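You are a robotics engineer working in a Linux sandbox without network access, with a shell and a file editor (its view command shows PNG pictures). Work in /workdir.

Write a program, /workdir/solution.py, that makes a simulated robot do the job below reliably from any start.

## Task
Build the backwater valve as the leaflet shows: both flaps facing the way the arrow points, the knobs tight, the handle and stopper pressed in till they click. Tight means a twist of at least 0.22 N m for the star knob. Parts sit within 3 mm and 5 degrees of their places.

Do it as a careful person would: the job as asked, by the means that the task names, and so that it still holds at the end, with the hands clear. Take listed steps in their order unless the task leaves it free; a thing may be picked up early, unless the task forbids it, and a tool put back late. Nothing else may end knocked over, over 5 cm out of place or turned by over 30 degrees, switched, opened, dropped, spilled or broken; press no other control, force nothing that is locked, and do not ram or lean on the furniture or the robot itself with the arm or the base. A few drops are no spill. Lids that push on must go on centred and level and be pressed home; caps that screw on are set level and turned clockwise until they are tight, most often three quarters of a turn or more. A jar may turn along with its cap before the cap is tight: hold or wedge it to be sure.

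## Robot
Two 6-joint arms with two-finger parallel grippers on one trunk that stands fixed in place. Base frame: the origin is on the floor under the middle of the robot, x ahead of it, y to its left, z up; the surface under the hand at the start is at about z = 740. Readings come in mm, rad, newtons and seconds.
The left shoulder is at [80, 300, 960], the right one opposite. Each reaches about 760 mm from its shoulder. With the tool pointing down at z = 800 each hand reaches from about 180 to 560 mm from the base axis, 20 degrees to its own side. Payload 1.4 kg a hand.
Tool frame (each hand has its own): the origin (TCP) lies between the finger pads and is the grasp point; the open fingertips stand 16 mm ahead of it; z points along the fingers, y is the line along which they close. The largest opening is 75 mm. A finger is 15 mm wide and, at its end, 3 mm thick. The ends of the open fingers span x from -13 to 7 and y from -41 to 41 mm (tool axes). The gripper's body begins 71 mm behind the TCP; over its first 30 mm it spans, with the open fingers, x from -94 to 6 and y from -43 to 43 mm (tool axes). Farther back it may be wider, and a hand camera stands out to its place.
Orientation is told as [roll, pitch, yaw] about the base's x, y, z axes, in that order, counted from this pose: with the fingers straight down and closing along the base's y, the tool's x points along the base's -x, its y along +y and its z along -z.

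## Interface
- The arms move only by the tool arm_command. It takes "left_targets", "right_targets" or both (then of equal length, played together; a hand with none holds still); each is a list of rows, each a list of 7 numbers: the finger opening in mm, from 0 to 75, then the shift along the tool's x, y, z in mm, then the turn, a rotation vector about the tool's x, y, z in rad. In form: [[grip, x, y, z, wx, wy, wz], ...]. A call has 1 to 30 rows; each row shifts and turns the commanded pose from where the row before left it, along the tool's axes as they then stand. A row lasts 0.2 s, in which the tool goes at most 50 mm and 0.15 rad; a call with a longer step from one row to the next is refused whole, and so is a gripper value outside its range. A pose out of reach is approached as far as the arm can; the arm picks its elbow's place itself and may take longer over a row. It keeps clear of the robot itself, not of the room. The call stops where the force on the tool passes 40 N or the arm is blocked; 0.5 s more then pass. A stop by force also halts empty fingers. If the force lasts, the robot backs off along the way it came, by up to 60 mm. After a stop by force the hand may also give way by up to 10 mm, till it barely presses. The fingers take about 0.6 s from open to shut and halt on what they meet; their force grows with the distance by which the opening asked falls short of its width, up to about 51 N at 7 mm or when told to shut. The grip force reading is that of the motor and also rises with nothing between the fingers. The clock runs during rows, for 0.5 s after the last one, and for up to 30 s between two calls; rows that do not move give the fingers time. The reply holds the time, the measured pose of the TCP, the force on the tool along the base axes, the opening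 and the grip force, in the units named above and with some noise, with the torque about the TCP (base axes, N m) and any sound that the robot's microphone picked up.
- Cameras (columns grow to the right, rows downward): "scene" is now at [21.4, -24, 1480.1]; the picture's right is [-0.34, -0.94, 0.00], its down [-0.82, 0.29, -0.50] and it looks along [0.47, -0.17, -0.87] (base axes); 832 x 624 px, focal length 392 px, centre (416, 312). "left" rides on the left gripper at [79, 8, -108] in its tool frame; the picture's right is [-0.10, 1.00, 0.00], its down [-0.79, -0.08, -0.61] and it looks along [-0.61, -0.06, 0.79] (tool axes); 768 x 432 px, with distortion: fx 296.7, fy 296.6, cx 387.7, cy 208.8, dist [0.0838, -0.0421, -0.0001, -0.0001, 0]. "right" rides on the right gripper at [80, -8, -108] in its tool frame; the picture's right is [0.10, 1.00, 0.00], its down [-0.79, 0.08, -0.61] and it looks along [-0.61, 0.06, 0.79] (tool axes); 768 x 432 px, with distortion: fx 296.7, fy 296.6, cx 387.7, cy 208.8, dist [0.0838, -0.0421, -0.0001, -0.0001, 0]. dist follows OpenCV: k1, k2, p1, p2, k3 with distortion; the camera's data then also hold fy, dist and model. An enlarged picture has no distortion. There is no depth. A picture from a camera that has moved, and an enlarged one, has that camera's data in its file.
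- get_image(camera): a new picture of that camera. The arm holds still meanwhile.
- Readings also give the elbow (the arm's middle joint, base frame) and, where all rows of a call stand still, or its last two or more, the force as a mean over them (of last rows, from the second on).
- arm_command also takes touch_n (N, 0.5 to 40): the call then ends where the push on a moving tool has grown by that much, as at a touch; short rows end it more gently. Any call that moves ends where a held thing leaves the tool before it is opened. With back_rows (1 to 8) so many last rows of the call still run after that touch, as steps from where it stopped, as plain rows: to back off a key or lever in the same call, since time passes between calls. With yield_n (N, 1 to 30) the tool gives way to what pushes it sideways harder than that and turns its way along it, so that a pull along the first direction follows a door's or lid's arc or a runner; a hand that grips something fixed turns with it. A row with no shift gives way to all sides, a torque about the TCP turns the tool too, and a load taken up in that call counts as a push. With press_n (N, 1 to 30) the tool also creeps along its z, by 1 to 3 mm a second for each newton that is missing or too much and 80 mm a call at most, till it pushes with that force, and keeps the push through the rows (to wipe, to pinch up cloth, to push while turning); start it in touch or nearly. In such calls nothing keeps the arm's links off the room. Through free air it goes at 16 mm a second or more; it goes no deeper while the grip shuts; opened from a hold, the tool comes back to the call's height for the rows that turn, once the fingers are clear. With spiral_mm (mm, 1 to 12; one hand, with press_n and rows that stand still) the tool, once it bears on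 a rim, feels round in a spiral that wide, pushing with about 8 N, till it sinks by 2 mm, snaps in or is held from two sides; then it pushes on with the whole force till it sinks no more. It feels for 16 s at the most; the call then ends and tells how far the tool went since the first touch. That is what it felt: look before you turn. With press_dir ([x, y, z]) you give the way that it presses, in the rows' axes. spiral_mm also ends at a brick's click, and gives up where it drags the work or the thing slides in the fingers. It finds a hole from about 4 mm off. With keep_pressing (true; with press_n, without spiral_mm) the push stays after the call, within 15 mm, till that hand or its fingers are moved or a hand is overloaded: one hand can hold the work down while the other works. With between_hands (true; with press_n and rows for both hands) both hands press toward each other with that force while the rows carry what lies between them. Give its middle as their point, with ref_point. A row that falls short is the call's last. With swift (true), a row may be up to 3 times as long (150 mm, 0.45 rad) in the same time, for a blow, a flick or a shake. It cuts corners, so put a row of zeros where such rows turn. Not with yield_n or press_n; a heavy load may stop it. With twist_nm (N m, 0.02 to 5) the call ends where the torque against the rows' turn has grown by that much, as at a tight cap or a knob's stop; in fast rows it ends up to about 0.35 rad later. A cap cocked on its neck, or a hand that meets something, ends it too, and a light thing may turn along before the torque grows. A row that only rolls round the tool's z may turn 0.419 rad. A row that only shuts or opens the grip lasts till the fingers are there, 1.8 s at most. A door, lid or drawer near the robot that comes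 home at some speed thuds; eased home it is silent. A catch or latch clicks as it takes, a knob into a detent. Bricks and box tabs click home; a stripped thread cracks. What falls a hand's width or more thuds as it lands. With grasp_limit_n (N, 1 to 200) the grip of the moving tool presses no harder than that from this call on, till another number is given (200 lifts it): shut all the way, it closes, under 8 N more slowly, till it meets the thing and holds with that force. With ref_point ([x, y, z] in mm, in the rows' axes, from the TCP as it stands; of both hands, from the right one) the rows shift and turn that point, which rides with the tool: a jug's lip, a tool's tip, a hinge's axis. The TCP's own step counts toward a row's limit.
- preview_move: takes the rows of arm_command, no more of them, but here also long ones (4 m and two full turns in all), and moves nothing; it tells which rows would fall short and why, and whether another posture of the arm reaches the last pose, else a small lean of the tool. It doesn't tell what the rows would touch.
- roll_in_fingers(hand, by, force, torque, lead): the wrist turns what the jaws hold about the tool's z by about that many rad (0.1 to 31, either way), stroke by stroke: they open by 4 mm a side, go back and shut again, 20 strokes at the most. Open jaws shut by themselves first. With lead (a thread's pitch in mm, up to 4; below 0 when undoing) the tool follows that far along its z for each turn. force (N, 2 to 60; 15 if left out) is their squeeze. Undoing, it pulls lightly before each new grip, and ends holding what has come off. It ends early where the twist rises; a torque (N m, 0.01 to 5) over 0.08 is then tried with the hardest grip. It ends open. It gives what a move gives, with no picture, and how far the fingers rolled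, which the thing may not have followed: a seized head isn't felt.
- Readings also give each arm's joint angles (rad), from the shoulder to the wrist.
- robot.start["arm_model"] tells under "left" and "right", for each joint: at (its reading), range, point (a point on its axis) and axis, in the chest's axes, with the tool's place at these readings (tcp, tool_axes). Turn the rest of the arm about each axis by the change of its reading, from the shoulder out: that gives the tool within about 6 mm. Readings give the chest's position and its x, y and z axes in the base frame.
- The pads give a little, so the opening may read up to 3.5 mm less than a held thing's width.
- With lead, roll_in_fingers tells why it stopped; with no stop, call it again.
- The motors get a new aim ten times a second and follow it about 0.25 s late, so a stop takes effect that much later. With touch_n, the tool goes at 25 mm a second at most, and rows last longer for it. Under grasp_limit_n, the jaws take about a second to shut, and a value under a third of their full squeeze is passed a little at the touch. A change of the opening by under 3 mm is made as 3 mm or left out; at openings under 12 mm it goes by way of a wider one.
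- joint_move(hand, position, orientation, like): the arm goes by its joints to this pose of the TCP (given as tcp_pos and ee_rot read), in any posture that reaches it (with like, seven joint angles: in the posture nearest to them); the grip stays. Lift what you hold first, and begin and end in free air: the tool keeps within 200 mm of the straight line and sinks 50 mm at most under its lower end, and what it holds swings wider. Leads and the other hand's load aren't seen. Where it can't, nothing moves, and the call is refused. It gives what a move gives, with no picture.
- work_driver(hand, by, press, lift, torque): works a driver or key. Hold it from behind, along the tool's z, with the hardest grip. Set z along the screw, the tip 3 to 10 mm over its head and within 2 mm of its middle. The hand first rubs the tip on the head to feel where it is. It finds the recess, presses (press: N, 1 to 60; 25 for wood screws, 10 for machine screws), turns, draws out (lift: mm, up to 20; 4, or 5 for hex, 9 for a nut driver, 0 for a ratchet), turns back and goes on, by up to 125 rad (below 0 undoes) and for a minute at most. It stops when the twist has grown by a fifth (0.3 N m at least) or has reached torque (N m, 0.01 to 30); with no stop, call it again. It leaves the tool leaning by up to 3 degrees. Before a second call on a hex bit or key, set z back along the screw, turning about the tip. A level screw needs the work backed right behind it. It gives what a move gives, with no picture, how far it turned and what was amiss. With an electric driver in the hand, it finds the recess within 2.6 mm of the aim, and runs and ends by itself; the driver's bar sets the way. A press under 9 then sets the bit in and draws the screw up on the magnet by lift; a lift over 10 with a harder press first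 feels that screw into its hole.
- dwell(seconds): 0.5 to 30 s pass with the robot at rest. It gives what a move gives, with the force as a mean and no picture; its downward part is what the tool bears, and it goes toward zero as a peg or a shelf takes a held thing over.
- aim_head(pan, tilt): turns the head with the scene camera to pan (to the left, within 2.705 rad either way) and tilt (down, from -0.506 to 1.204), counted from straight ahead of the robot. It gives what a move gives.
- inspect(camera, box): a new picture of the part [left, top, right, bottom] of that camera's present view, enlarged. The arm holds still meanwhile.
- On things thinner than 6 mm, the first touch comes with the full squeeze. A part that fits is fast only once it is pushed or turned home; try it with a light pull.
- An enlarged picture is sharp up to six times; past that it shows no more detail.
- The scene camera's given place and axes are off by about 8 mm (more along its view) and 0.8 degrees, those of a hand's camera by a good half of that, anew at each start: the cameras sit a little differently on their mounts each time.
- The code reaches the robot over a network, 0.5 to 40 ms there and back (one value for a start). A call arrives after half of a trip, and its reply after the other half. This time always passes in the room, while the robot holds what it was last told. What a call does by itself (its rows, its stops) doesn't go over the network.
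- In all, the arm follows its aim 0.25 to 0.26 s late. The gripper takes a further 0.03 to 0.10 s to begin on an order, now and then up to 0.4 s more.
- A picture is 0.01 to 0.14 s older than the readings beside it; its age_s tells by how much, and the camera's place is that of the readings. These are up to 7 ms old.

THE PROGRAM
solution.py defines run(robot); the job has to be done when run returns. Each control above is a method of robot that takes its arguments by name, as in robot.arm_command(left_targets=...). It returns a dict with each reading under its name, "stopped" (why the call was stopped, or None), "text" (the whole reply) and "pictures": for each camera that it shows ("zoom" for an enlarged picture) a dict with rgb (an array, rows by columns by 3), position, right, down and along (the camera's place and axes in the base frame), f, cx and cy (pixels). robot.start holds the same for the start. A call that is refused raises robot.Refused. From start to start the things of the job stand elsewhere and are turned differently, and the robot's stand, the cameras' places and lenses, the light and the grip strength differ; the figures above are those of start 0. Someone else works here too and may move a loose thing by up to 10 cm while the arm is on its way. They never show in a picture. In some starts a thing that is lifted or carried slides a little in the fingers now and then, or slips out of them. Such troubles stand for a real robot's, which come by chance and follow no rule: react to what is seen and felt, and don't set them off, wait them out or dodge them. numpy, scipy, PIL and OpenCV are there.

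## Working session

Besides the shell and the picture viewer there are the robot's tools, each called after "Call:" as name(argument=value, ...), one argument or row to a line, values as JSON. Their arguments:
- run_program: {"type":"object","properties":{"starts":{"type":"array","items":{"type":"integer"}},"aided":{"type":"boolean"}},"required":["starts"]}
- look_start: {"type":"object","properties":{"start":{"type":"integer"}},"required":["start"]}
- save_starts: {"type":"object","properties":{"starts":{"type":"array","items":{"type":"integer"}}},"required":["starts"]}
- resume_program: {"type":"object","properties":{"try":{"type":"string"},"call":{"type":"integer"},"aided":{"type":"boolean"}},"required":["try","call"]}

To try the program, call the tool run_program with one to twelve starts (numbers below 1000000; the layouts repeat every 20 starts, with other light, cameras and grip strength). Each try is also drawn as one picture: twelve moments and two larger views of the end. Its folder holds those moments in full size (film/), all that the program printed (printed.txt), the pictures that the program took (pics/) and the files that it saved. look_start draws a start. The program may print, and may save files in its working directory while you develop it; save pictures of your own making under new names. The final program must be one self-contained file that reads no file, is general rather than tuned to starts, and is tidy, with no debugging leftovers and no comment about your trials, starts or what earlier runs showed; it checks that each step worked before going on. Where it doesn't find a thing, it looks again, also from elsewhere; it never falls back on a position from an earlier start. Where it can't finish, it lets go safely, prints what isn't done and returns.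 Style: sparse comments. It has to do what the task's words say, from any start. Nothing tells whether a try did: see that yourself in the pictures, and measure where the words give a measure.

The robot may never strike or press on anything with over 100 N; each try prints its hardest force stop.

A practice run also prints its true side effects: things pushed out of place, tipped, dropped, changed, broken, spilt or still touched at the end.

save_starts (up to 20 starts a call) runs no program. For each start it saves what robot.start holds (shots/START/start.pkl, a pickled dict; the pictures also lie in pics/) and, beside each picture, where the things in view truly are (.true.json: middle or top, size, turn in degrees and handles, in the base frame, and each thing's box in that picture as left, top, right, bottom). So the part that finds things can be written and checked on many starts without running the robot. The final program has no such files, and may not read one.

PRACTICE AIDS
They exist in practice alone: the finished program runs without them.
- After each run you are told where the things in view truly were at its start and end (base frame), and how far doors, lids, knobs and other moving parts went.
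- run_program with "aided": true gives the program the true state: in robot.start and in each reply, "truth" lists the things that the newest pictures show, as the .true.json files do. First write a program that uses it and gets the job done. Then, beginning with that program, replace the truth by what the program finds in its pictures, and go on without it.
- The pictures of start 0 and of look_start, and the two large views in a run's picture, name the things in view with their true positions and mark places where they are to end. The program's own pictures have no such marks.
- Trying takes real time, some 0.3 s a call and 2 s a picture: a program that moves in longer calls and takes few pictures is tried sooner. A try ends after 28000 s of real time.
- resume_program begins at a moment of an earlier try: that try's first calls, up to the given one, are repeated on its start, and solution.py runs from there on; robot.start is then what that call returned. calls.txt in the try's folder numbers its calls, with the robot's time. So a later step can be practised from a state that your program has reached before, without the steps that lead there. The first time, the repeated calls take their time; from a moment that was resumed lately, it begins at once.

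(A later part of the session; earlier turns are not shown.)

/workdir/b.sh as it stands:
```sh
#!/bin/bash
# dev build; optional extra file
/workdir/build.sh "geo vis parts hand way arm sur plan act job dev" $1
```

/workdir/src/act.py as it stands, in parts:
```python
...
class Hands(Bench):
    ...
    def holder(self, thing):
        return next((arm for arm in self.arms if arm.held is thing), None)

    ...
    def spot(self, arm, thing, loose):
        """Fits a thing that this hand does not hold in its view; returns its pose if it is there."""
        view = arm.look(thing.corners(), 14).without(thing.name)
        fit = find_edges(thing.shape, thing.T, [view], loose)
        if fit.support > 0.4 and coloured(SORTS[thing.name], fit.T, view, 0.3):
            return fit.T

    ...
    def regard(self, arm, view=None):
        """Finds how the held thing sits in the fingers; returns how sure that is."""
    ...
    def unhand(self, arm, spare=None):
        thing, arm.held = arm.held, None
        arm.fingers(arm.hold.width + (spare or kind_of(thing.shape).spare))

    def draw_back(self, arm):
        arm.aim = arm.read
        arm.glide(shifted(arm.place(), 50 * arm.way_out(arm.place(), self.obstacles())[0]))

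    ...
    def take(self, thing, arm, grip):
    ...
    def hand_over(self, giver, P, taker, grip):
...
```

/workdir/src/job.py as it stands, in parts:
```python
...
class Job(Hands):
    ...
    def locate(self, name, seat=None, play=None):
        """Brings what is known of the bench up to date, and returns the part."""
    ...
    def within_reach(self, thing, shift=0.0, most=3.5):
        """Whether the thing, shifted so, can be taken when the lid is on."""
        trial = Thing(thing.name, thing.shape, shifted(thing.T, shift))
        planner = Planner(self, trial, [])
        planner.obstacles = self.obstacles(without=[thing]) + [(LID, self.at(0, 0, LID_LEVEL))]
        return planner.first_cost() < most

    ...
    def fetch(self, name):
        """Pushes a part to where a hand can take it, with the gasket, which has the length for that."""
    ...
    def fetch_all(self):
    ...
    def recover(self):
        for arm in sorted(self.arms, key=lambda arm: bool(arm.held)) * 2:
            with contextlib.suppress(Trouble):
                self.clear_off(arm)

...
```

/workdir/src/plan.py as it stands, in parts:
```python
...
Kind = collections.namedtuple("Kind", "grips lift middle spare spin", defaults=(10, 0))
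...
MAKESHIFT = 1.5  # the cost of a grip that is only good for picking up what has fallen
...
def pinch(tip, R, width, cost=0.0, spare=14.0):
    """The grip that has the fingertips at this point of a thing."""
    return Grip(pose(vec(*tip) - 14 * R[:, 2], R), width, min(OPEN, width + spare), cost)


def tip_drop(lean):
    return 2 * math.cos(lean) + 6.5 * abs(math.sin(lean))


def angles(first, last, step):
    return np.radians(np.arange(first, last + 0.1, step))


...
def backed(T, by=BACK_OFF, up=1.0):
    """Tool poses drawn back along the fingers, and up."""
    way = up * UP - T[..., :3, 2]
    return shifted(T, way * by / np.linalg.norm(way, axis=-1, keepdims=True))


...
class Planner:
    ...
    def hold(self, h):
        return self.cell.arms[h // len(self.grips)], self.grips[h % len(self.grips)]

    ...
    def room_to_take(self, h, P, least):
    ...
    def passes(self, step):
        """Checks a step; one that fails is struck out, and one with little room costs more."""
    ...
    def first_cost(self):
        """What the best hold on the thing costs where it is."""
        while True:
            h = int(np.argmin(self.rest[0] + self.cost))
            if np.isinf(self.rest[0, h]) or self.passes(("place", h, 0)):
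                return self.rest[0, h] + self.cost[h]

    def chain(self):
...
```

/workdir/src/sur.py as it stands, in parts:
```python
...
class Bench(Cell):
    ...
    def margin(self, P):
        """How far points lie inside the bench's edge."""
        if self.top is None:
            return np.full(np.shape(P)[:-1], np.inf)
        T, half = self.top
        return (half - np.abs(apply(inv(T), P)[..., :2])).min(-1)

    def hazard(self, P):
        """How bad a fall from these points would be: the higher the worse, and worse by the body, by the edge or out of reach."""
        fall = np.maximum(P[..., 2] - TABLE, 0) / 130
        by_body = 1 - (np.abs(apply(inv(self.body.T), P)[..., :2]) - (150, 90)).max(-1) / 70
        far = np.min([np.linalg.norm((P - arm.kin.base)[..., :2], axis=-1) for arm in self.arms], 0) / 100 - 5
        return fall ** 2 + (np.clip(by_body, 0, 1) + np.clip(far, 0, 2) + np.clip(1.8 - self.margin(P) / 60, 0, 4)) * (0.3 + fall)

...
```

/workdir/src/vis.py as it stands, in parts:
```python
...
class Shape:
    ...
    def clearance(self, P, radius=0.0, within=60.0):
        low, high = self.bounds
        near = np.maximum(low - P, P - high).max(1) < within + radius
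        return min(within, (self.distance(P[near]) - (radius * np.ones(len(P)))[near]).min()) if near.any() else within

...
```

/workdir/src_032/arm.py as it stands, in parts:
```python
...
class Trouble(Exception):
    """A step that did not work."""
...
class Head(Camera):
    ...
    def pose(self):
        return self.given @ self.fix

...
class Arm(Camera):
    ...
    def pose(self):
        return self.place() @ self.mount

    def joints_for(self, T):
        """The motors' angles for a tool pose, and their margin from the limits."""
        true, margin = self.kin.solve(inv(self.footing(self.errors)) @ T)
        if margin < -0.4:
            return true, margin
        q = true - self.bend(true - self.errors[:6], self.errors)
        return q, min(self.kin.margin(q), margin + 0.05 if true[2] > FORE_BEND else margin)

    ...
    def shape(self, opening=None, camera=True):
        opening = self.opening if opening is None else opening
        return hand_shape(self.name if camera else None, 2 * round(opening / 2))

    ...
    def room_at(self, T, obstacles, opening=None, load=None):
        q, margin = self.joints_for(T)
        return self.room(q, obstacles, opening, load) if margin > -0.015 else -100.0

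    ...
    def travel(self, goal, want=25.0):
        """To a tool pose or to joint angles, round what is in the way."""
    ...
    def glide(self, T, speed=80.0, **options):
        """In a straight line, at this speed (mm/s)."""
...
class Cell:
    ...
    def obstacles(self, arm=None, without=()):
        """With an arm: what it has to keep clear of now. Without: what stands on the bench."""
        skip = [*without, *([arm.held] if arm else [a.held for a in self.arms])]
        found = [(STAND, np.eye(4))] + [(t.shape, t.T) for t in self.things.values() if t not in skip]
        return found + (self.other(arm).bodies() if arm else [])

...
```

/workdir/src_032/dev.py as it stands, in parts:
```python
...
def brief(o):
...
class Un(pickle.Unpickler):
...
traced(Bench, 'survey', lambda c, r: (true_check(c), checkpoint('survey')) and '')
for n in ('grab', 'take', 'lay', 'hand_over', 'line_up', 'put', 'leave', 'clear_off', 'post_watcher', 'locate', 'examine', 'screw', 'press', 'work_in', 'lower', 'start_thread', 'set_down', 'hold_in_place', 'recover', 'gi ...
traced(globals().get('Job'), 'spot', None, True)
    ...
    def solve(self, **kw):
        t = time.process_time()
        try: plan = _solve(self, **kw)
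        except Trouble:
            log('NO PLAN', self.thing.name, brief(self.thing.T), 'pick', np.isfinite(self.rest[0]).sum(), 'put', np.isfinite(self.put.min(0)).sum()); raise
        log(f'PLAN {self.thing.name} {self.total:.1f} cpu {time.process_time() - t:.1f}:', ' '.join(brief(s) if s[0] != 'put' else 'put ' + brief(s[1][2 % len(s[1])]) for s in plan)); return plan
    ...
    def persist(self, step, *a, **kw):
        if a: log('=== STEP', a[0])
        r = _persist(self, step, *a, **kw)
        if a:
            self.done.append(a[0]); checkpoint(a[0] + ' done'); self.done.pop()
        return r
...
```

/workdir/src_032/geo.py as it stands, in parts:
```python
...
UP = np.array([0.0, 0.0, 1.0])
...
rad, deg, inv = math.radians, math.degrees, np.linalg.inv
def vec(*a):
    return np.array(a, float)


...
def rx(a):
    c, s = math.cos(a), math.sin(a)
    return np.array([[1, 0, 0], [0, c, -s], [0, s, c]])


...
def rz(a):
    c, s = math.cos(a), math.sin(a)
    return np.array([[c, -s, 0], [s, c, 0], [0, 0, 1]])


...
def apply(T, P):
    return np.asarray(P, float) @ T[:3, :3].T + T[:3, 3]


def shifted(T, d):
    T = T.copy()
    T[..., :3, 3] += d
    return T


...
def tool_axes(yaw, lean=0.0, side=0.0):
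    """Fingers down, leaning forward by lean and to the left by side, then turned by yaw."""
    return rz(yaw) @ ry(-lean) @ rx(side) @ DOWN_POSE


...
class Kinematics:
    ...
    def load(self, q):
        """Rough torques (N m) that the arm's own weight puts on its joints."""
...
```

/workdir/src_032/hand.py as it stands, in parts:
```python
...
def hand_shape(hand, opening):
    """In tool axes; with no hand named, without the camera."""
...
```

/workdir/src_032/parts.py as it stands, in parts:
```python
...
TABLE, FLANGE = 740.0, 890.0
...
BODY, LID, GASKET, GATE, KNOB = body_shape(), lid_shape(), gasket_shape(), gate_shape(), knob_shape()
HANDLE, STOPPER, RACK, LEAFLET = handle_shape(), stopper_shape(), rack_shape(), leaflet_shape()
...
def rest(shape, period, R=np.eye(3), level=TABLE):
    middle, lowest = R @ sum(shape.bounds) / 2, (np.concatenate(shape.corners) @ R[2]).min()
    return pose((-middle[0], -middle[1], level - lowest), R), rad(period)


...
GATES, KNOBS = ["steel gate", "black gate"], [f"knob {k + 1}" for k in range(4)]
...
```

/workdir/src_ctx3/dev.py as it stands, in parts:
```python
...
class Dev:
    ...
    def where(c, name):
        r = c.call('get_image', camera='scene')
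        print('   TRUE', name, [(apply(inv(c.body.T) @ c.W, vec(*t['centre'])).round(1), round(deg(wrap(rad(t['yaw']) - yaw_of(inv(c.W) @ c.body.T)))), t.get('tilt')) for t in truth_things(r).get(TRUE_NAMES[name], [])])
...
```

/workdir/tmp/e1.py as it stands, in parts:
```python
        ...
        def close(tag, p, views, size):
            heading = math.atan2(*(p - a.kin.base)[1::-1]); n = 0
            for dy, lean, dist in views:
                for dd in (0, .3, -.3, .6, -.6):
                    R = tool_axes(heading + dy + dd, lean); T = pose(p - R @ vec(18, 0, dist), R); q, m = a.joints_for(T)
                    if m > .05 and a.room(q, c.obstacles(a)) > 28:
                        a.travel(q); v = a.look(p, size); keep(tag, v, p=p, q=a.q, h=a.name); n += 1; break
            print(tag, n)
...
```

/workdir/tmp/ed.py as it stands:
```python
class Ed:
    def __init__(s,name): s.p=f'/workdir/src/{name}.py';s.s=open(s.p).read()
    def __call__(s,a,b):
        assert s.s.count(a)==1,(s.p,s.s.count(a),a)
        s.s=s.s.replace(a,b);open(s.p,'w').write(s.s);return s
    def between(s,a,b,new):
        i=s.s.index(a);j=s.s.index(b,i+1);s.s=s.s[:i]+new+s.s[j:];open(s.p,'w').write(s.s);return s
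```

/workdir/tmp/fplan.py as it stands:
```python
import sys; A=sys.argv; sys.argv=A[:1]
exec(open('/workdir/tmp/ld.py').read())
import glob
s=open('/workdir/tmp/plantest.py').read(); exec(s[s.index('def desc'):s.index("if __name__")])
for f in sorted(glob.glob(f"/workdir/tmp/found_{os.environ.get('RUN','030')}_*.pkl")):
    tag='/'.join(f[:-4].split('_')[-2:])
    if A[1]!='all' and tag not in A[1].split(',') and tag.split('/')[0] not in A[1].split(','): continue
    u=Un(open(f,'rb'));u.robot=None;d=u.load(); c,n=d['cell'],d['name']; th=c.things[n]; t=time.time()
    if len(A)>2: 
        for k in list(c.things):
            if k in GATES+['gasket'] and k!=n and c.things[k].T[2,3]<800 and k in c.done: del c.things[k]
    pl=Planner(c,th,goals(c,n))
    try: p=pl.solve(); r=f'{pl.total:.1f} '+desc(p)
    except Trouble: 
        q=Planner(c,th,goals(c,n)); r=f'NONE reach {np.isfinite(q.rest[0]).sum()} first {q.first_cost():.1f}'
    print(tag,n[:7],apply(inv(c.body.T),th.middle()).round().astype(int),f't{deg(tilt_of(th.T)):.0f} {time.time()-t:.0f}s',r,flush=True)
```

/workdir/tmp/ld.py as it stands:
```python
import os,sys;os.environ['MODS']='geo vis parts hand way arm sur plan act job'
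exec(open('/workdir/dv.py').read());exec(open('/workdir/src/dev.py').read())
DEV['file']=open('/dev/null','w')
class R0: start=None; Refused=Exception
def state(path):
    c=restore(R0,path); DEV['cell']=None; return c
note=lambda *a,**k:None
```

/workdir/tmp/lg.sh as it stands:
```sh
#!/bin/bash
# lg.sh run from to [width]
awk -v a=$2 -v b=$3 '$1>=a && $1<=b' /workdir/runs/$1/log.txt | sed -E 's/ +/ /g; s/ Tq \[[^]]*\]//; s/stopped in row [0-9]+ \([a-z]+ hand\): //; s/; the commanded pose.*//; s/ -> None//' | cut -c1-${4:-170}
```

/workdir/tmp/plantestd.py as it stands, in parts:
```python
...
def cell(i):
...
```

View /workdir/tmp/a.png

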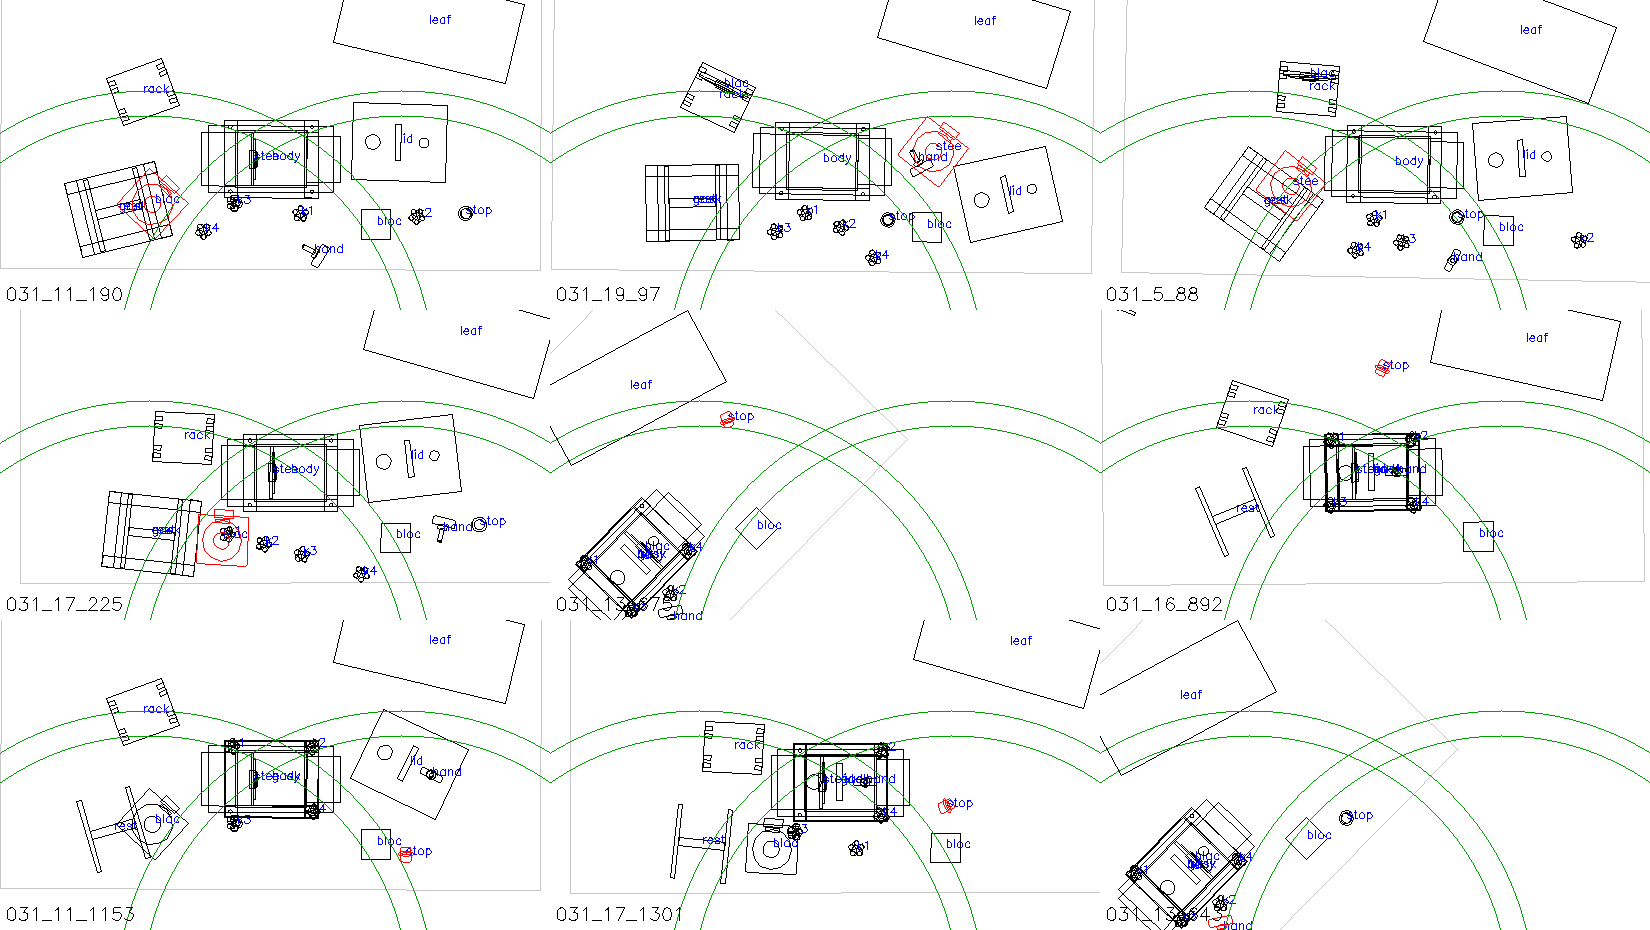

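```bash
cd /workdir && tmp/lg.sh 031_start11 1153 1175 170 | grep "PLAN\|spot \|fingers 0\|TROUBLE in clasp\|glide" | head -12; tmp/lg.sh 031_start17 1301 1400 170 | grep "PLAN\|fingers 0" | head -8; cat tmp/drops.py; grep -n "def tool_axes" -A6 src/geo.py; sed -n 1,30p src/arm.py
```

```text
1162 2495s PLAN stopper 7.3 cpu 16.1: (take right w26([-5,0,23] 105)) (pass <230.0,-201.5,-41.3 y-5 t53> left w26([0,0,22] 15)) (lay <64.0,-191.8,-150.0 y27 t0>) (take ri
1165 2521s ~ spot STOPPER sup 0.73 n 222 moved [-0.2 0.6 -3.8 -0.6 1.2 0.2]
1165 2521s spot right stopper (8 8 4 0.05 0.05 0.10) -> <320.4,-163.6,-133.4 y-91 t105> 
1166 2524s R glide <320.7,-194.8,-107.2 y-89 t179> 60 touch_n=14 | at [ 320.8 -194.6 -106.3] lag [ 0.1 -0. 0.8] open 40.0 F [ 0. -0. 1.] 
1167 2524s ~ spot STOPPER sup 0.65 n 230 moved [-0.3 0.3 0.3 -0.2 1.1 -0.2]
1167 2524s spot right stopper (8 8 4 0.05 0.05 0.10) -> <320.2,-163.9,-133.4 y-93 t104> 
1168 2526s R glide <320.4,-184.6,-129.5 y-89 t179> 25 touch_n=14 | at [ 320.6 -185.2 -129. ] lag [-0.7 -0.2 0.5] open 40.0 F [-2. -1. -0.] 
1169 2527s R fingers 0 | at [ 321.1 -184.8 -129.6] lag [ 0. -0.6 -0.4] open 33.6 F [0. 0. 1.] 
1170 2528s TROUBLE in clasp : the stopper was not gripped
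1171 2530s R glide <320.6,-184.5,-105.1 y-89 t178> 40 | at [ 320.2 -185. -106. ] lag [-0.6 0.4 -0.9] open 39.5 F [ 1. -0. -0.] 
1172 2531s R glide <320.0,-184.7,-81.0 y-89 t178> 40 | at [ 318.6 -184.5 -81.6] lag [ 0.1 1.4 -0.7] open 39.5 F [2. 0. 0.] 
1173 2533s R glide <318.4,-184.2,-56.6 y-89 t179> 40 | at [ 318.6 -184.2 -56.9] lag [-0.1 -0.2 -0.3] open 39.5 F [1. 0. 0.] 
1310 3325s PLAN stopper 7.4 cpu 12.5: (take right w26([-5,0,23] 105)) (pass <175.2,-206.3,-43.3 y-7 t42> left w26([0,0,22] 15)) (lay <-472.5,-199.7,-150.0 y46 t0>) (take 
1318 3354s R fingers 0 | at [ 247.7 -57.5 -128.5] lag [0.3 0.2 0.4] open 33.8 F [ 0. 1. -0.] 
1323 3363s PLAN stopper 10.4 cpu 18.0: (take right w26([-5,0,23] 105)) (pass <175.2,-206.3,-43.3 y-7 t42> left w26([0,0,22] 15)) (lay <-307.1,-64.1,-150.0 y-63 t0>) (take
1331 3394s R fingers 0 | at [ 246.2 -55.5 -129.3] lag [-0. 0.3 0.3] open 33.4 F [0. 0. 0.] 
1337 3404s PLAN stopper 11.9 cpu 14.0: (take right w26([-5,0,24] 90)) (pass <-10.5,-177.6,-52.8 y-28 t131> left w24([0,0,3] 150)) (pass <68.9,-175.8,5.8 y98 t117> right w
1345 3431s R fingers 0 | at [ 243.8 -56.7 -128.8] lag [ 0.4 0.5 -0. ] open 33.3 F [-2. 0. 0.] 


# drop tests
DROP = dict(armed=False, left=0, rng=None, at=None, name=None)
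RECORD = True
_clasp2 = Job.clasp
def clasp2(self, arm, thing, grip):
    _clasp2(self, arm, thing, grip)
    DROP['armed'] = DROP['left'] > 0 and DROP['rng'].random() < (0.5 if thing.shape is GATE and DROP['n'] == 0 else 1.0)
    DROP['n'] += 1
Job.clasp = clasp2
_send2 = Arm.send
def send2(self, aims, **kw):
    if DROP['armed'] and self.held and sys._getframe(1).f_code.co_name == 'travel':
        k = min(len(aims) - 1, int(DROP['rng'].uniform(3, 32)))
        DROP['armed'], DROP['left'] = False, DROP['left'] - 1
        _send2(self, aims[:k], **kw)
        DROP['at'], DROP['name'] = self.held.middle(), self.held.name
        log(f'DROP {self.held.name} row {k}/{len(aims)} at', brief(self.held.T), DROP['at'].round(0))
        self.fingers(min(75, self.hold.width + 12)); self.fingers(0)
        log('DROP did not come off')
        return
    return _send2(self, aims, **kw)
Arm.send = send2
_recover2 = Job.recover
def recover2(self):
    _recover2(self)
    if DROP['at'] is not None and RECORD:
        at, DROP['at'] = DROP['at'] * (1, 1, 0) + 780 * UP, None
        views = [self.head.look(), self.head.look(at, 230)]
        truths = [DEV['truth']]
        key = {'steel gate': 'steel flap', 'black gate': 'black flap', 'lid': 'valve lid', 'gasket': 'lid gasket', 'stopper': 'stopper', 'handle': 'handle'}.get(DROP['name'], 'star knob')
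        ts = [t for tr in truths for t in tr if key in t['name'] and not any(k.shape is SORTS[DROP['name']].shape and math.dist(k.middle(), t['centre']) < 18 for k in self.things.values())]
        log('DROP LANDED', [(t['centre'], apply(inv(self.body.T), t['centre']).round(0).tolist(), t['yaw'], t['tilt']) for t in ts[:1]])
        keep, self.before = self.before, None; dump(f"drop_{DEV['calls']}.pkl", dict(before=pack(keep), cell=self, views=list(map(pack, views)), name=DROP['name'], at=at, truth=ts[:1])); self.before = keep
Job.recover = recover2
def fast_screw(self, arm, stud, height, stroke):
    knob = arm.held
    T = self.at(*stud, height, yaw_of(inv(self.body.T) @ knob.T)) @ inv(arm.grasp)
    self.start_thread(arm, T, self.at(*stud, height)[:3, 3]); arm.fingers(arm.hold.width + 17)
def run(robot):
    job = Job(robot); Job.screw = fast_screw
    _check = Job.check
    Job.check = lambda self, name, *a: None if name in KNOBS else _check(self, name, *a)
    DROP['rng'] = np.random.default_rng(int(robot.start['pictures']['scene']['rgb'].sum()))
    job.persist(job.survey, tries=2); job.number_knobs(); out = []
    for name, step, *arguments in job.steps():
        DROP.update(left=1, n=0); job.before = job.head.look()
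        try:
            job.persist(step, name, *arguments, tries=TRIES); out.append(name + (' ok' if DROP['left'] == 0 else ' (no drop)'))
        except Exception as why:
            log('STEP FAILED', name, traceback.format_exc() if not isinstance(why, Trouble) else why); out.append(f'{name} FAILED ({str(why)[-22:]})')
            with contextlib.suppress(Exception): job.give_up()
        job.done.append(name)
    print('; '.join(out))
TRIES = 4
108:def tool_axes(yaw, lean=0.0, side=0.0):
109-    """Fingers down, leaning forward by lean and to the left by side, then turned by yaw."""
110-    return rz(yaw) @ ry(-lean) @ rx(side) @ DOWN_POSE
111-
112-
113-# ---------------------------------------------------------------- arm kinematics
114-


# ---------------------------------------------------------------- arms and cameras

HANDS = ("left", "right")
STAND = Shape().box(-300, 158, -430, 430, 0, 925, False).box(-120, 90, -90, 90, 900, 1560, False)
SHELF = Shape().box(-60, 153, -403, 403, 890, 915, False)
# Expected sizes of an arm's errors: joint offsets, sag, play, and where it stands from the work.
ERROR_SIZES = np.r_[[0.03] * 5, 0.06, 1e-6, 0.001, 0.002, 0.004, 0.006, 0.006, 1e-6, 0.004, 0.004, 0.004, 0.004, 0.015,
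                    15, 15, 1.5, 0.003, 0.003, 0.015]
SHARPEST = 4.0  # pixels per mm worth having
SPRINGS = vec(250, 250, 250, 15, 15, 15) * 1000  # N mm per rad
BACK_OFF = 60.0
ON_BENCH, FALLEN = (8, 8, 2.5, 0.01, 0.01, 0.1), (8, 8, 4, 0.05, 0.05, 0.1)  # how far a thing may be off its known pose


class Trouble(Exception):
    """A step that did not work."""


class Thing:
    def __init__(self, name, shape, T, play=ON_BENCH):
        self.name, self.shape, self.T, self.play = name, shape, T, play
        self.view, self.home, self.missed = None, None, []

    def corners(self):
        return apply(self.T, np.concatenate(self.shape.corners))

    def middle(self):
        return apply(self.T, sum(self.shape.bounds) / 2)
```

```bash
cd /workdir && cat > tmp/p2.py <<'E'
exec(open('/workdir/tmp/ed.py').read())
e=Ed('plan')
e('''MAKESHIFT = 1.5  # the cost of a grip that is only good for picking up what has fallen
''','''MAKESHIFT, ANYHOW = 1.5, 4.0  # the costs of grips that are only good for picking up what has fallen
''')
e('''    for yaw, lean in itertools.product((-math.pi / 2, math.pi / 2), angles(-60, 75, 15)):
''','''    for yaw, lean, depth in itertools.product((0, math.pi), angles(97.5, 142.5, 7.5), (4, 1, -2)):
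        yield pinch(rz(yaw) @ vec(-depth, 0, 126), tool_axes(yaw, -lean), 44, 1.4 - depth / 5)
    for yaw, lean in itertools.product((-math.pi / 2, math.pi / 2), angles(-60, 75, 15)):
''')
e('''            yield pinch(rz(yaw) @ vec(5 * math.sin(lean), 0, 17 + tip_drop(lean)), tool_axes(yaw, lean), 26, MAKESHIFT)
''','''            yield pinch(13 * UP + 7 * tool_axes(yaw, lean)[:, 2], tool_axes(yaw, lean), 35, MAKESHIFT)
    for lean, flip in itertools.product(angles(0, 345, 15), (0, math.pi)):
        R = rx(math.pi / 2) @ tool_axes(flip, lean)
        yield pinch(16 * UP + 5 * R[:, 2], R, 32, MAKESHIFT)
''')
e.between('''@functools.lru_cache(None)
def kind_of''','''def backed(''','''def fits_round(shape, grip):
    openings = (grip.opening, grip.width + 7)[:1 + (shape is HANDLE)]
    return all(shape.clearance(apply(grip.T, hand_shape("left", round(opening)).cloud)) > 1.2 + 2 * k for k, opening in enumerate(openings))


def grips_anyhow(thing):
    """Pinches across a small part as it happens to lie; it may turn as the fingers close."""
    points = apply(thing.T, thing.shape.cloud)
    for yaw, lean in itertools.product(angles(0, 345, 15), angles(0, 52.5, 7.5)) if thing.shape in (KNOB, HANDLE, STOPPER) else ():
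        R, middle = tool_axes(yaw, lean), points.mean(0)
        across = (points - middle) @ R[:, 1]
        grip = pinch(middle + 5 * R[:, 2] + R[:, 1] * (across.max() + across.min()) / 2, R, np.ptp(across), ANYHOW, 8)
        grip = grip._replace(T=inv(thing.T) @ grip.T)
        if fits_round(thing.shape, grip):
            yield grip


@functools.lru_cache(None)
def kind_of(shape):
    """How a shape is handled: its grips, the lift that frees it, its middle, the spare opening, and how it may spin in a grip."""
    kind = {GATE: Kind(gate_grips, 50, 62 * UP), GASKET: Kind(gasket_grips, 25, 0 * UP), LID: Kind(lid_grips, 25, 5 * UP),
            KNOB: Kind(knob_grips, 30, 15 * UP, 17, 0.12), HANDLE: Kind(handle_grips, 35, 40 * UP), STOPPER: Kind(stopper_grips, 35, 16 * UP)}[shape]
    return kind._replace(grips=[grip for grip in kind.grips() if fits_round(shape, grip)])


''')
e('def __init__(self, cell, thing, goals):','def __init__(self, cell, thing, goals, more_grips=()):')
e('self.grips = list(self.kind.grips)','self.grips = [*self.kind.grips, *more_grips]')
e('(np.arange(len(self.G)) == len(self.kind.grips))','(np.arange(len(self.G)) == len(self.G) - 1) * bool(self.holder)')
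e('''np.where((self.cost == MAKESHIFT) & (thing.shape is KNOB), np.inf, 0)''','''np.where((self.cost == MAKESHIFT) & (thing.shape in (KNOB, STOPPER)), np.inf, 0)''')
e.between('    def first_cost(self):','    def chain(self):','''    def first_hold(self):
        """The cost, the arm and the grip of the best hold on the thing where it is."""
        while True:
            h = int(np.argmin(self.rest[0] + self.cost))
            if np.isinf(self.rest[0, h]) or self.passes(("place", h, 0)):
                return self.rest[0, h] + self.cost[h], *self.hold(h)

''')
e('''        if steps is None:
            raise Trouble(f"no way found to bring the {self.thing.name} to its place")
''','''        if steps is None:
            raise NoWay(f"no way found to bring the {self.thing.name} to its place")
''')
e('''class Planner:''','''class NoWay(Trouble):
    """No chain of holds does it."""


class Planner:''')
e('self.cell.hazard(middles)[k] / 6','self.cell.hazard(middles)[k] / 5')
e=Ed('sur'); e('np.clip(1.8 - self.margin(P) / 60, 0, 4)','np.clip((110 - self.margin(P)) / 35, 0, 5)')
e=Ed('act')
e('''        if not -4.5 < arm.opening - grip.width < 3:
''','''        if not (arm.opening > 8 if grip.cost == ANYHOW else -4.5 < arm.opening - grip.width < 3):
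''')
e.between('    def set_down(self, arm):','    def hand_over(','''    def free_spots(self, arm):
        """Tool poses that have the held thing a little over the bare bench, each with how awkward a place that is."""
        (bench, half), obstacles, load = self.top, self.obstacles(arm), apply(arm.grasp, arm.held.shape.cloud)
        for u in self.rng.uniform(-1, 1, (8000, 4)):
            T = pose(apply(bench, (*(u[:2] * half), 0)), tool_axes(math.pi * u[2], 0.5 + 0.5 * u[3]))
            T = shifted(T, (TABLE + 30 - apply(T, load)[:, 2].min()) * UP)
            points = apply(T, load) - 25 * UP
            if self.margin(points).min() > 70 and arm.joints_for(T)[1] > 0.1 and arm.room_at(T, obstacles, None, load) > 12:
                room = min(shape.clearance(apply(inv(P), points)) for shape, P in obstacles)
                yield self.hazard(points).mean() + abs(math.dist(points.mean(0)[:2], arm.kin.base[:2]) - 380) / 100 - room / 30, T

    def set_down(self, arm):
        """Lets go of the held thing on a free spot of the bench, where it has to be found anew."""
        name, (_, T) = arm.held.name, min(self.free_spots(arm), key=lambda spot: spot[0], default=(0, None))
        if T is None:
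            raise Trouble(f"no room to set the {name} down")
        arm.travel(T)
        arm.glide(shifted(T, -34 * UP), 15, touch_n=6)
        self.unhand(arm, 25)
        del self.things[name]
        self.draw_back(arm)

    def move_aside(self, thing):
        """Takes a thing in whatever way it can be taken to where there is more room."""
        if not self.holder(thing):
            cost, arm, grip = Planner(self, thing, [], grips_anyhow(thing)).first_hold()
            if np.isinf(cost):
                raise Trouble(f"no hand can get at the {thing.name}")
            self.take(thing, arm, grip)
        if self.holder(thing):
            self.set_down(self.holder(thing))

''')
e('''            (what, *step), arm = Planner(self, thing, goals).solve()[0], self.holder(thing)
''','''            try:
                (what, *step), arm = Planner(self, thing, goals).solve()[0], self.holder(thing)
            except NoWay:
                self.move_aside(thing)
                raise
''')
e=Ed('job')
e('return planner.first_cost() < most','return planner.first_hold()[0] < most')
e('''        """Pushes a part to where a hand can take it, with the gasket, which has the length for that."""
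''','''        """Pushes a part to where a hand can take it, with the gasket, which has the length for that; tells whether there was a way."""
''')
e('''            raise Trouble(f"no way found to get at the {name}")
''','''            return False
''')
e('''        self.regard(arm)
        self.locate(name)
''','''        self.regard(arm)
        self.locate(name)
        return True
''')
e.between('    def fetch_all(self):','    # ---- parts that are set in','''    def fetch_all(self):
        for name in (*KNOBS, "handle", "stopper"):
            for _ in range(5):
                try:
                    if name not in self.things or self.within_reach(self.things[name]) or not self.fetch(name):
                        break
                except Trouble as why:
                    print(f"{why}; trying again")
                    self.recover()
                    self.locate("gasket")

''')
e('def persist(self, step, *arguments, tries=9):','def persist(self, step, *arguments, tries=12):')
E
python3 tmp/p2.py && sed -i 's/q.first_cost():.1f}/q.first_hold()[0]:.1f} any {Planner(c,th,[],grips_anyhow(th)).first_hold()[0]:.1f}/' tmp/fplan.py && sed -i "s/'fit_strokes', 'check_swing')/'fit_strokes', 'check_swing', 'move_aside')/" src/dev.py && ./b.sh && RUN=031 timeout 570 python3 tmp/fplan.py all 2>&1 | cut -c1-220
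```

```text
3000 solution.py
11/1153 stopper [ 321 -178 -133] t106 7s 4.9 Rw35([-7,0,15] 105) PASS t69 Lw26([0,0,24] 38) put10
11/190 black g [-278 -103 -129] t90 1s NONE reach 4 first inf any inf
11/934 handle [ 376 -172 -138] t98 0s 0.8 Rw56([0,-3,47] 75) put-9
13/478 knob 2 [  -3 -117 -138] t180 11s 8.7 Lw18([0,0,3] 135) PASS t85 Rw37([0,1,12] 45) lay[294. 228.] Lw37([3,0,10] 15) put11 s18
13/643 handle [ -46 -164 -138] t98 5s NONE reach 25 first inf any 17.9
13/675 stopper [ 386   76 -134] t104 6s NONE reach 0 first inf any 4.0
16/892 stopper [  26  248 -133] t106 5s NONE reach 0 first inf any inf
17/1301 stopper [ 252  -55 -133] t106 5s 5.0 Rw35([-7,0,13] 90) PASS t110 Lw26([0,0,24] 52) put10
17/225 black g [-162 -154 -125] t92 2s 9.2 Lw6([0,41,22] 97) PASS t121 Rw6([0,-41,22] 158) PASS t102 Lw14([0,10,118] 75) put-122
19/97 steel g [ 268   31 -129] t98 1s NONE reach 0 first inf any inf
5/88 steel g [-241  -50 -125] t91 1s NONE reach 0 first inf any inf
```

```bash
cd /workdir && cat > tmp/a2.py <<'E'
exec(open('/workdir/tmp/ld.py').read())
gs=[g for g in kind_of(GATE).grips if g.width==44 and g.cost>0.55]
print(len(gs),[brief(g) for g in gs[:21]])
for f in ('11_190','19_97','5_88','17_225'):
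    u=Un(open(f'tmp/found_031_{f}.pkl','rb')); u.robot=R0; d=u.load(); c,n=d['cell'],d['name']; th=c.things[n]
    out=[]
    for g in kind_of(GATE).grips:
        if g.width!=44: continue
        T=th.T@g.T
        for a in c.arms:
            q,m=a.joints_for(T)
            if m>-0.25 and T[2,2]<-0.5: out.append((round(float(m),2),a.name[0],brief(g),round(deg(math.acos(-T[2,2]))),np.degrees(q).round().astype(int).tolist()))
    print(f,th.T[:3,:3].round(2).tolist()); [print('  ',o) for o in sorted(out)[::-1][:4]]
print(np.degrees(a.kin.low).round(),np.degrees(a.kin.high).round())
E
python3 tmp/a2.py
```

```text
0 []
11_190 [[-0.0, -0.68, 0.74], [-0.01, -0.74, -0.68], [1.0, -0.01, -0.0]]
   (0.42, 'l', 'w44([-7,0,125] 90)', 0, [-10, 62, 60, 58, -1, 33])
   (0.41, 'l', 'w44([-1,0,125] 90)', 0, [-10, 62, 59, 59, -1, 33])
   (0.14, 'l', 'w44([-7,0,125] 82)', 8, [-11, 73, 41, 74, -4, 31])
   (0.14, 'l', 'w44([-1,0,125] 82)', 8, [-11, 72, 40, 74, -4, 31])
19_97 [[0.03, -0.62, 0.78], [-0.17, -0.77, -0.61], [0.98, -0.12, -0.14]]
5_88 [[0.0, -0.62, 0.79], [-0.01, -0.79, -0.62], [1.0, -0.01, -0.01]]
17_225 [[-0.01, 0.05, 1.0], [0.31, 0.95, -0.04], [-0.95, 0.31, -0.03]]
   (-0.05, 'l', 'w44([7,0,125] 90)', 18, [-28, 85, 14, 91, -17, -26])
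   (-0.06, 'l', 'w44([1,0,125] 90)', 18, [-28, 85, 14, 92, -17, -26])
[-148.  -88.   14.  -88.  -88. -118.] [173. 118. 175.  88.  88. 118.]
```

```bash
cd /workdir && python3 - <<'E'
exec(open('/workdir/tmp/ed.py').read())
e=Ed('plan'); e("yield pinch(rz(yaw) @ vec(-depth, 0, 126), tool_axes(yaw, -lean), 44, 1.4 - depth / 5)","yield pinch(rz(yaw) @ vec(depth, 0, 127.5), tool_axes(yaw, lean), 44, 1.4 - depth / 5)")
E
cat >> tmp/a2.py <<'E'
for f in ('11_190','19_97','5_88','17_225'):
    u=Un(open(f'tmp/found_031_{f}.pkl','rb')); u.robot=R0; d=u.load(); c,n=d['cell'],d['name']; th=c.things[n]
    p=Planner(c,th,[]); hs=np.nonzero(np.isfinite(p.rest[0]))[0]
    for h in hs[:6]:
        a,g=p.hold(h); T=th.T@g.T
        worst=min(((a.room_at(T,[(t.shape,t.T)],g.opening),t.name) for t in c.things.values() if t is not th))
        print(f,a.name[0],brief(g),round(p.room_to_take(h,th.T,-1.2),1),worst)
E
python3 tmp/a2.py | cut -c1-330
```

```text
24 ['w44([4,0,128] 98)', 'w44([1,0,128] 98)', 'w44([-2,0,128] 98)', 'w44([4,0,128] 105)', 'w44([1,0,128] 105)', 'w44([-2,0,128] 105)', 'w44([1,0,128] 112)', 'w44([-2,0,128] 112)', 'w44([1,0,128] 120)', 'w44([-2,0,128] 120)', 'w44([-2,0,128] 128)', 'w44([-2,0,128] 135)', 'w44([-4,0,128] 98)', 'w44([-1,0,128] 98)', 'w44([2,0,128] 
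11_190 [[-0.0, -0.68, 0.74], [-0.01, -0.74, -0.68], [1.0, -0.01, -0.0]]
   (1.22, 'l', 'w44([2,0,128] 120)', 30, [-3, 40, 102, 14, 18, 36])
   (1.22, 'l', 'w44([-1,0,128] 120)', 30, [-3, 41, 102, 14, 18, 36])
   (1.13, 'l', 'w44([2,0,128] 128)', 37, [-1, 38, 110, 3, 23, 35])
   (1.1, 'l', 'w44([-1,0,128] 112)', 22, [-5, 44, 93, 25, 13, 36])
19_97 [[0.03, -0.62, 0.78], [-0.17, -0.77, -0.61], [0.98, -0.12, -0.14]]
   (0.63, 'r', 'w44([2,0,128] 135)', 38, [4, 59, 70, 15, 19, 39])
   (0.39, 'r', 'w44([2,0,128] 128)', 30, [2, 64, 58, 28, 14, 39])
   (0.14, 'r', 'w44([2,0,128] 120)', 23, [1, 72, 40, 44, 8, 38])
   (0.14, 'r', 'w44([-1,0,128] 120)', 23, [1, 72, 41, 43, 8, 38])
5_88 [[0.0, -0.62, 0.79], [-0.01, -0.79, -0.62], [1.0, -0.01, -0.01]]
   (1.23, 'l', 'w44([2,0,128] 128)', 37, [-12, 46, 93, 5, 15, 20])
   (1.21, 'l', 'w44([2,0,128] 135)', 44, [-10, 44, 102, -9, 19, 19])
   (0.92, 'l', 'w44([-1,0,128] 120)', 29, [-13, 51, 82, 19, 12, 21])
   (0.91, 'l', 'w44([2,0,128] 120)', 29, [-13, 50, 82, 19, 12, 21])
17_225 [[-0.01, 0.05, 1.0], [0.31, 0.95, -0.04], [-0.95, 0.31, -0.03]]
   (1.02, 'l', 'w44([1,0,128] 120)', 33, [-33, 46, 92, 25, -29, -21])
   (1.02, 'l', 'w44([-2,0,128] 120)', 33, [-33, 45, 92, 26, -30, -21])
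   (0.97, 'l', 'w44([-2,0,128] 128)', 40, [-34, 41, 102, 12, -32, -18])
   (0.92, 'l', 'w44([-2,0,128] 135)', 46, [-35, 39, 111, -3, -35, -15])
[-148.  -88.   14.  -88.  -88. -118.] [173. 118. 175.  88.  88. 118.]
11_190 l w44([-7,0,125] 82) -38.4 (np.float64(-38.41924180305227), 'body')
11_190 l w44([-1,0,125] 82) -38.5 (np.float64(-38.45648205974871), 'body')
11_190 l w44([-7,0,125] 90) -32.4 (np.float64(-32.39615480548707), 'body')
11_190 l w44([-1,0,125] 90) -30.5 (np.float64(-30.45596468668783), 'body')
11_190 l w44([-4,0,128] 98) -20.2 (np.float64(-20.15070408330019), 'body')
11_190 l w44([-1,0,128] 98) -18.4 (np.float64(-18.428643098509184), 'body')
19_97 r w44([2,0,128] 120) 3.9 (np.float64(3.8528105537964166), 'black gate')
19_97 r w44([2,0,128] 128) 3.2 (np.float64(3.2074752682412964), 'black gate')
19_97 r w44([2,0,128] 135) 2.6 (np.float64(2.6458975338902064), 'black gate')
5_88 l w44([-4,0,128] 105) -33.6 (np.float64(-33.61560793276265), 'body')
5_88 l w44([-1,0,128] 105) -30.7 (np.float64(-30.716268746642157), 'body')
5_88 l w44([2,0,128] 105) -30.7 (np.float64(-30.687469994491664), 'body')
5_88 l w44([-1,0,128] 112) -26.9 (np.float64(-26.911224818671343), 'body')
5_88 l w44([2,0,128] 112) -24.3 (np.float64(-24.26480457183061), 'body')
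5_88 l w44([-1,0,128] 120) -20.1 (np.float64(-20.066017558891765), 'body')
17_225 l w44([4,0,128] 98) -36.3 (np.float64(-36.2904731168784), 'body')
17_225 l w44([1,0,128] 98) -33.5 (np.float64(-33.54517118106053), 'body')
17_225 l w44([-2,0,128] 98) -30.8 (np.float64(-30.799865812696623), 'body')
17_225 l w44([4,0,128] 105) -23.6 (np.float64(-23.58955559891544), 'body')
17_225 l w44([1,0,128] 105) -21.7 (np.float64(-21.72756613074904), 'body')
17_225 l w44([-2,0,128] 105) -20.8 (np.float64(-20.801697715296825), 'body')
```

```bash
cd /workdir && RUN=031 timeout 570 python3 tmp/fplan.py 11/190,19/97,5/88,17/225 2>&1 | cut -c1-220; python3 - <<'E'
exec(open('/workdir/tmp/ld.py').read())
for f in ('11_190','19_97','5_88','17_225'):
    u=Un(open(f'/workdir/tmp/found_031_{f}.pkl','rb')); u.robot=R0; d=u.load(); c,n=d['cell'],d['name']; th=c.things[n]
    p=Planner(c,th,[]); hs=np.nonzero(np.isfinite(p.rest[0]))[0]; o=[]
    for h in hs:
        a,g=p.hold(h); T=th.T@g.T
        worst=min(((round(float(a.room_at(T,[(t.shape,t.T)],g.opening)),1),t.name) for t in c.things.values() if t is not th))
        o.append((round(float(p.room_to_take(h,th.T,-1.2)),1),a.name[0],brief(g),worst))
    print(f,sorted(o)[::-1][:3])
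E
```

```text
11/190 black g [-278 -103 -129] t90 3s 9.5 Lw44([-1,0,128] 112) PASS t51 Rw6([0,41,97] 68) PASS t42 Lw14([0,9,118] 60) put-132
17/225 black g [-162 -154 -125] t92 2s 9.2 Lw6([0,41,22] 97) PASS t121 Rw6([0,-41,22] 158) PASS t102 Lw14([0,10,118] 75) put-122
19/97 steel g [ 268   31 -129] t98 2s 7.1 Rw44([2,0,128] 128) PASS t61 Lw6([0,-41,97] 45) put-100
5/88 steel g [-241  -50 -125] t91 1s NONE reach 9 first inf any inf
11_190 [(4.1, 'l', 'w44([2,0,128] 112)', (4.1, 'gasket')), (4.0, 'l', 'w44([2,0,128] 120)', (4.0, 'gasket')), (3.7, 'l', 'w44([2,0,128] 128)', (3.7, 'gasket'))]
19_97 [(3.9, 'r', 'w44([2,0,128] 120)', (3.9, 'black gate')), (3.2, 'r', 'w44([2,0,128] 128)', (3.2, 'black gate')), (2.6, 'r', 'w44([2,0,128] 135)', (2.6, 'black gate'))]
5_88 [(-5.9, 'l', 'w44([2,0,128] 135)', (-5.9, 'body')), (-11.8, 'l', 'w44([2,0,128] 128)', (-11.8, 'body')), (-17.5, 'l', 'w44([2,0,128] 120)', (-17.5, 'body'))]
17_225 [(2.4, 'l', 'w6([0,41,22] 97)', (2.4, 'gasket')), (1.5, 'l', 'w6([0,41,22] 105)', (1.5, 'gasket')), (0.4, 'l', 'w6([0,41,22] 112)', (0.4, 'gasket'))]
```

```bash
cd /workdir && for r in 45 48 53 56 57; do echo "== $r"; grep -h "slipped\|not where it should" runs/032_start$r/log.txt | awk '{print $1}' | uniq | while read n; do tmp/lg.sh 032_start$r $n $((n+1)) 140 | grep "TROUBLE\|fingers" | head -2 | cut -c1-110; tmp/lg.sh 032_start$r $n $((n+30)) 140 | grep "way \|PLAN" | head -3 | cut -c1-150; done; done
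```

```text
== 45
 74 152s TROUBLE in glide : the steel gate slipped out of the fingers
 74 152s TROUBLE in take : the steel gate slipped out of the fingers
 88 184s ~ way GATE sup 0.69 n 613 share [0.86 0.73] <-213.9,141.4,-143.3 y-94 t2>
 88 184s ~ way GATE sup 0.70 n 614 share [0.85 0.73] <-213.8,140.5,-143.1 y-94 t2>
 88 184s ~ way GATE sup 0.77 n 496 share [0.57 0.99] <-205.6,212.5,-140.9 y-94 t3>
 593 1112s TROUBLE in travel : the knob 2 slipped out of the fingers
 593 1112s TROUBLE in put : the knob 2 slipped out of the fingers
 606 1147s ~ way KNOB sup 0.90 n 163 share [1. 0.81] <313.3,-44.9,-125.1 y-18 t180>
 606 1147s PLAN knob 2 7.3 cpu 14.3: (take right w18([0,0,3] 135)) (pass <-273.7,-149.1,-50.8 y-83 t103> left w37([1,-1,12] 52)) (lay <101.5
 616 1182s PLAN knob 2 7.3 cpu 14.0: (pass <-273.7,-149.1,-50.8 y-83 t103> left w37([1,-1,12] 52)) (lay <-193.6,-172.9,-150.0 y129 t0>) (tak
 993 1930s TROUBLE in travel : the knob 4 slipped out of the fingers
 993 1930s TROUBLE in put : the knob 4 slipped out of the fingers
1005 1964s ~ way KNOB sup 0.89 n 202 share [1. 0.81] <57.9,-214.3,-125.1 y-31 t180>
1005 1964s PLAN knob 4 4.9 cpu 12.2: (take left w18([0,0,3] 135)) (pass <-307.2,-138.7,-62.5 y85 t87> right w37([-3,1,10] 15)) put <97.0,-77
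1018 2004s PLAN knob 4 4.9 cpu 11.6: (pass <-307.2,-138.7,-62.5 y85 t87> right w37([-3,1,10] 15)) put <97.0,-77.0,18.0 y180 t0>
== 48
 76 170s TROUBLE in travel : the steel gate slipped out of the fingers
 76 170s TROUBLE in hand_over : the steel gate slipped out of the fingers
 87 200s ~ way GATE sup 0.77 n 530 share [0.99 1. ] <-292.4,36.3,-145.3 y-86 t79>
 89 200s ~ way KNOB sup 0.68 n 132 share [0.89 0.97] <-182.2,-54.9,-142.6 y-131 t56>
 89 200s ~ way GATE sup 0.77 n 530 share [0.99 1. ] <-292.4,36.3,-145.3 y-86 t79>
== 53
 696 1422s TROUBLE in grab : the knob 3 is not where it should be
 696 1422s TROUBLE in take : the knob 3 is not where it should be
 696 1422s ~ way KNOB sup 0.85 n 141 share [1. 1.] <-7.4,-131.8,-149.8 y51 t0>
 699 1437s PLAN knob 3 0.5 cpu 6.6: (take left w38([0,0,12] 45)) put <-97.0,-77.0,18.0 y24 t0>
 711 1465s PLAN knob 3 0.6 cpu 0.1: put <-97.0,-77.0,18.0 y84 t0>
== 56
 194 416s TROUBLE in travel : the gasket slipped out of the fingers
 194 416s TROUBLE in put : the gasket slipped out of the fingers
 205 463s ~ way GASKET sup 0.87 n 790 share [0.96 1. ] <-328.4,-89.3,-134.2 y23 t0>
 205 463s PLAN gasket 0.2 cpu 0.2: (take left w26([0,-77,1] 45)) put <0.0,0.0,8.5 y0 t0>
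 215 485s PLAN gasket 0.2 cpu 0.0: put <0.0,0.0,8.5 y0 t0>
== 57
1129 1991s TROUBLE in travel : the handle slipped out of the fingers
1129 1991s TROUBLE in put : the handle slipped out of the fingers
1140 2021s ~ way HANDLE sup 0.90 n 170 share [1. 0.64] <321.1,66.1,-92.4 y-12 t180>
1140 2021s PLAN handle 3.7 cpu 1.8: (take right w11([0,-4,18] 120)) (lay <330.2,-141.4,-133.7 y70 t98>) (take right w56([0,-3,47] 75)) put <
1150 2041s PLAN handle 3.7 cpu 2.2: (lay <507.8,-172.2,-133.7 y49 t98>) (take right w56([0,-3,47] 75)) put <59.1,1.1,-5.9 y180 t0>
1210 2158s TROUBLE in grab : the stopper is not where it should be
1210 2158s TROUBLE in take : the stopper is not where it should be
1210 2158s ~ way STOPPER sup 0.71 n 331 share [1. 0.92] <507.1,-151.4,-150.7 y-76 t0>
1212 2164s PLAN stopper 0.0 cpu 0.0: (take right w26([0,0,24] 52)) put <-62.9,1.1,13.6 y45 t0>
1222 2178s PLAN stopper 0.0 cpu 0.0: put <-62.9,1.1,13.6 y45 t0>
```

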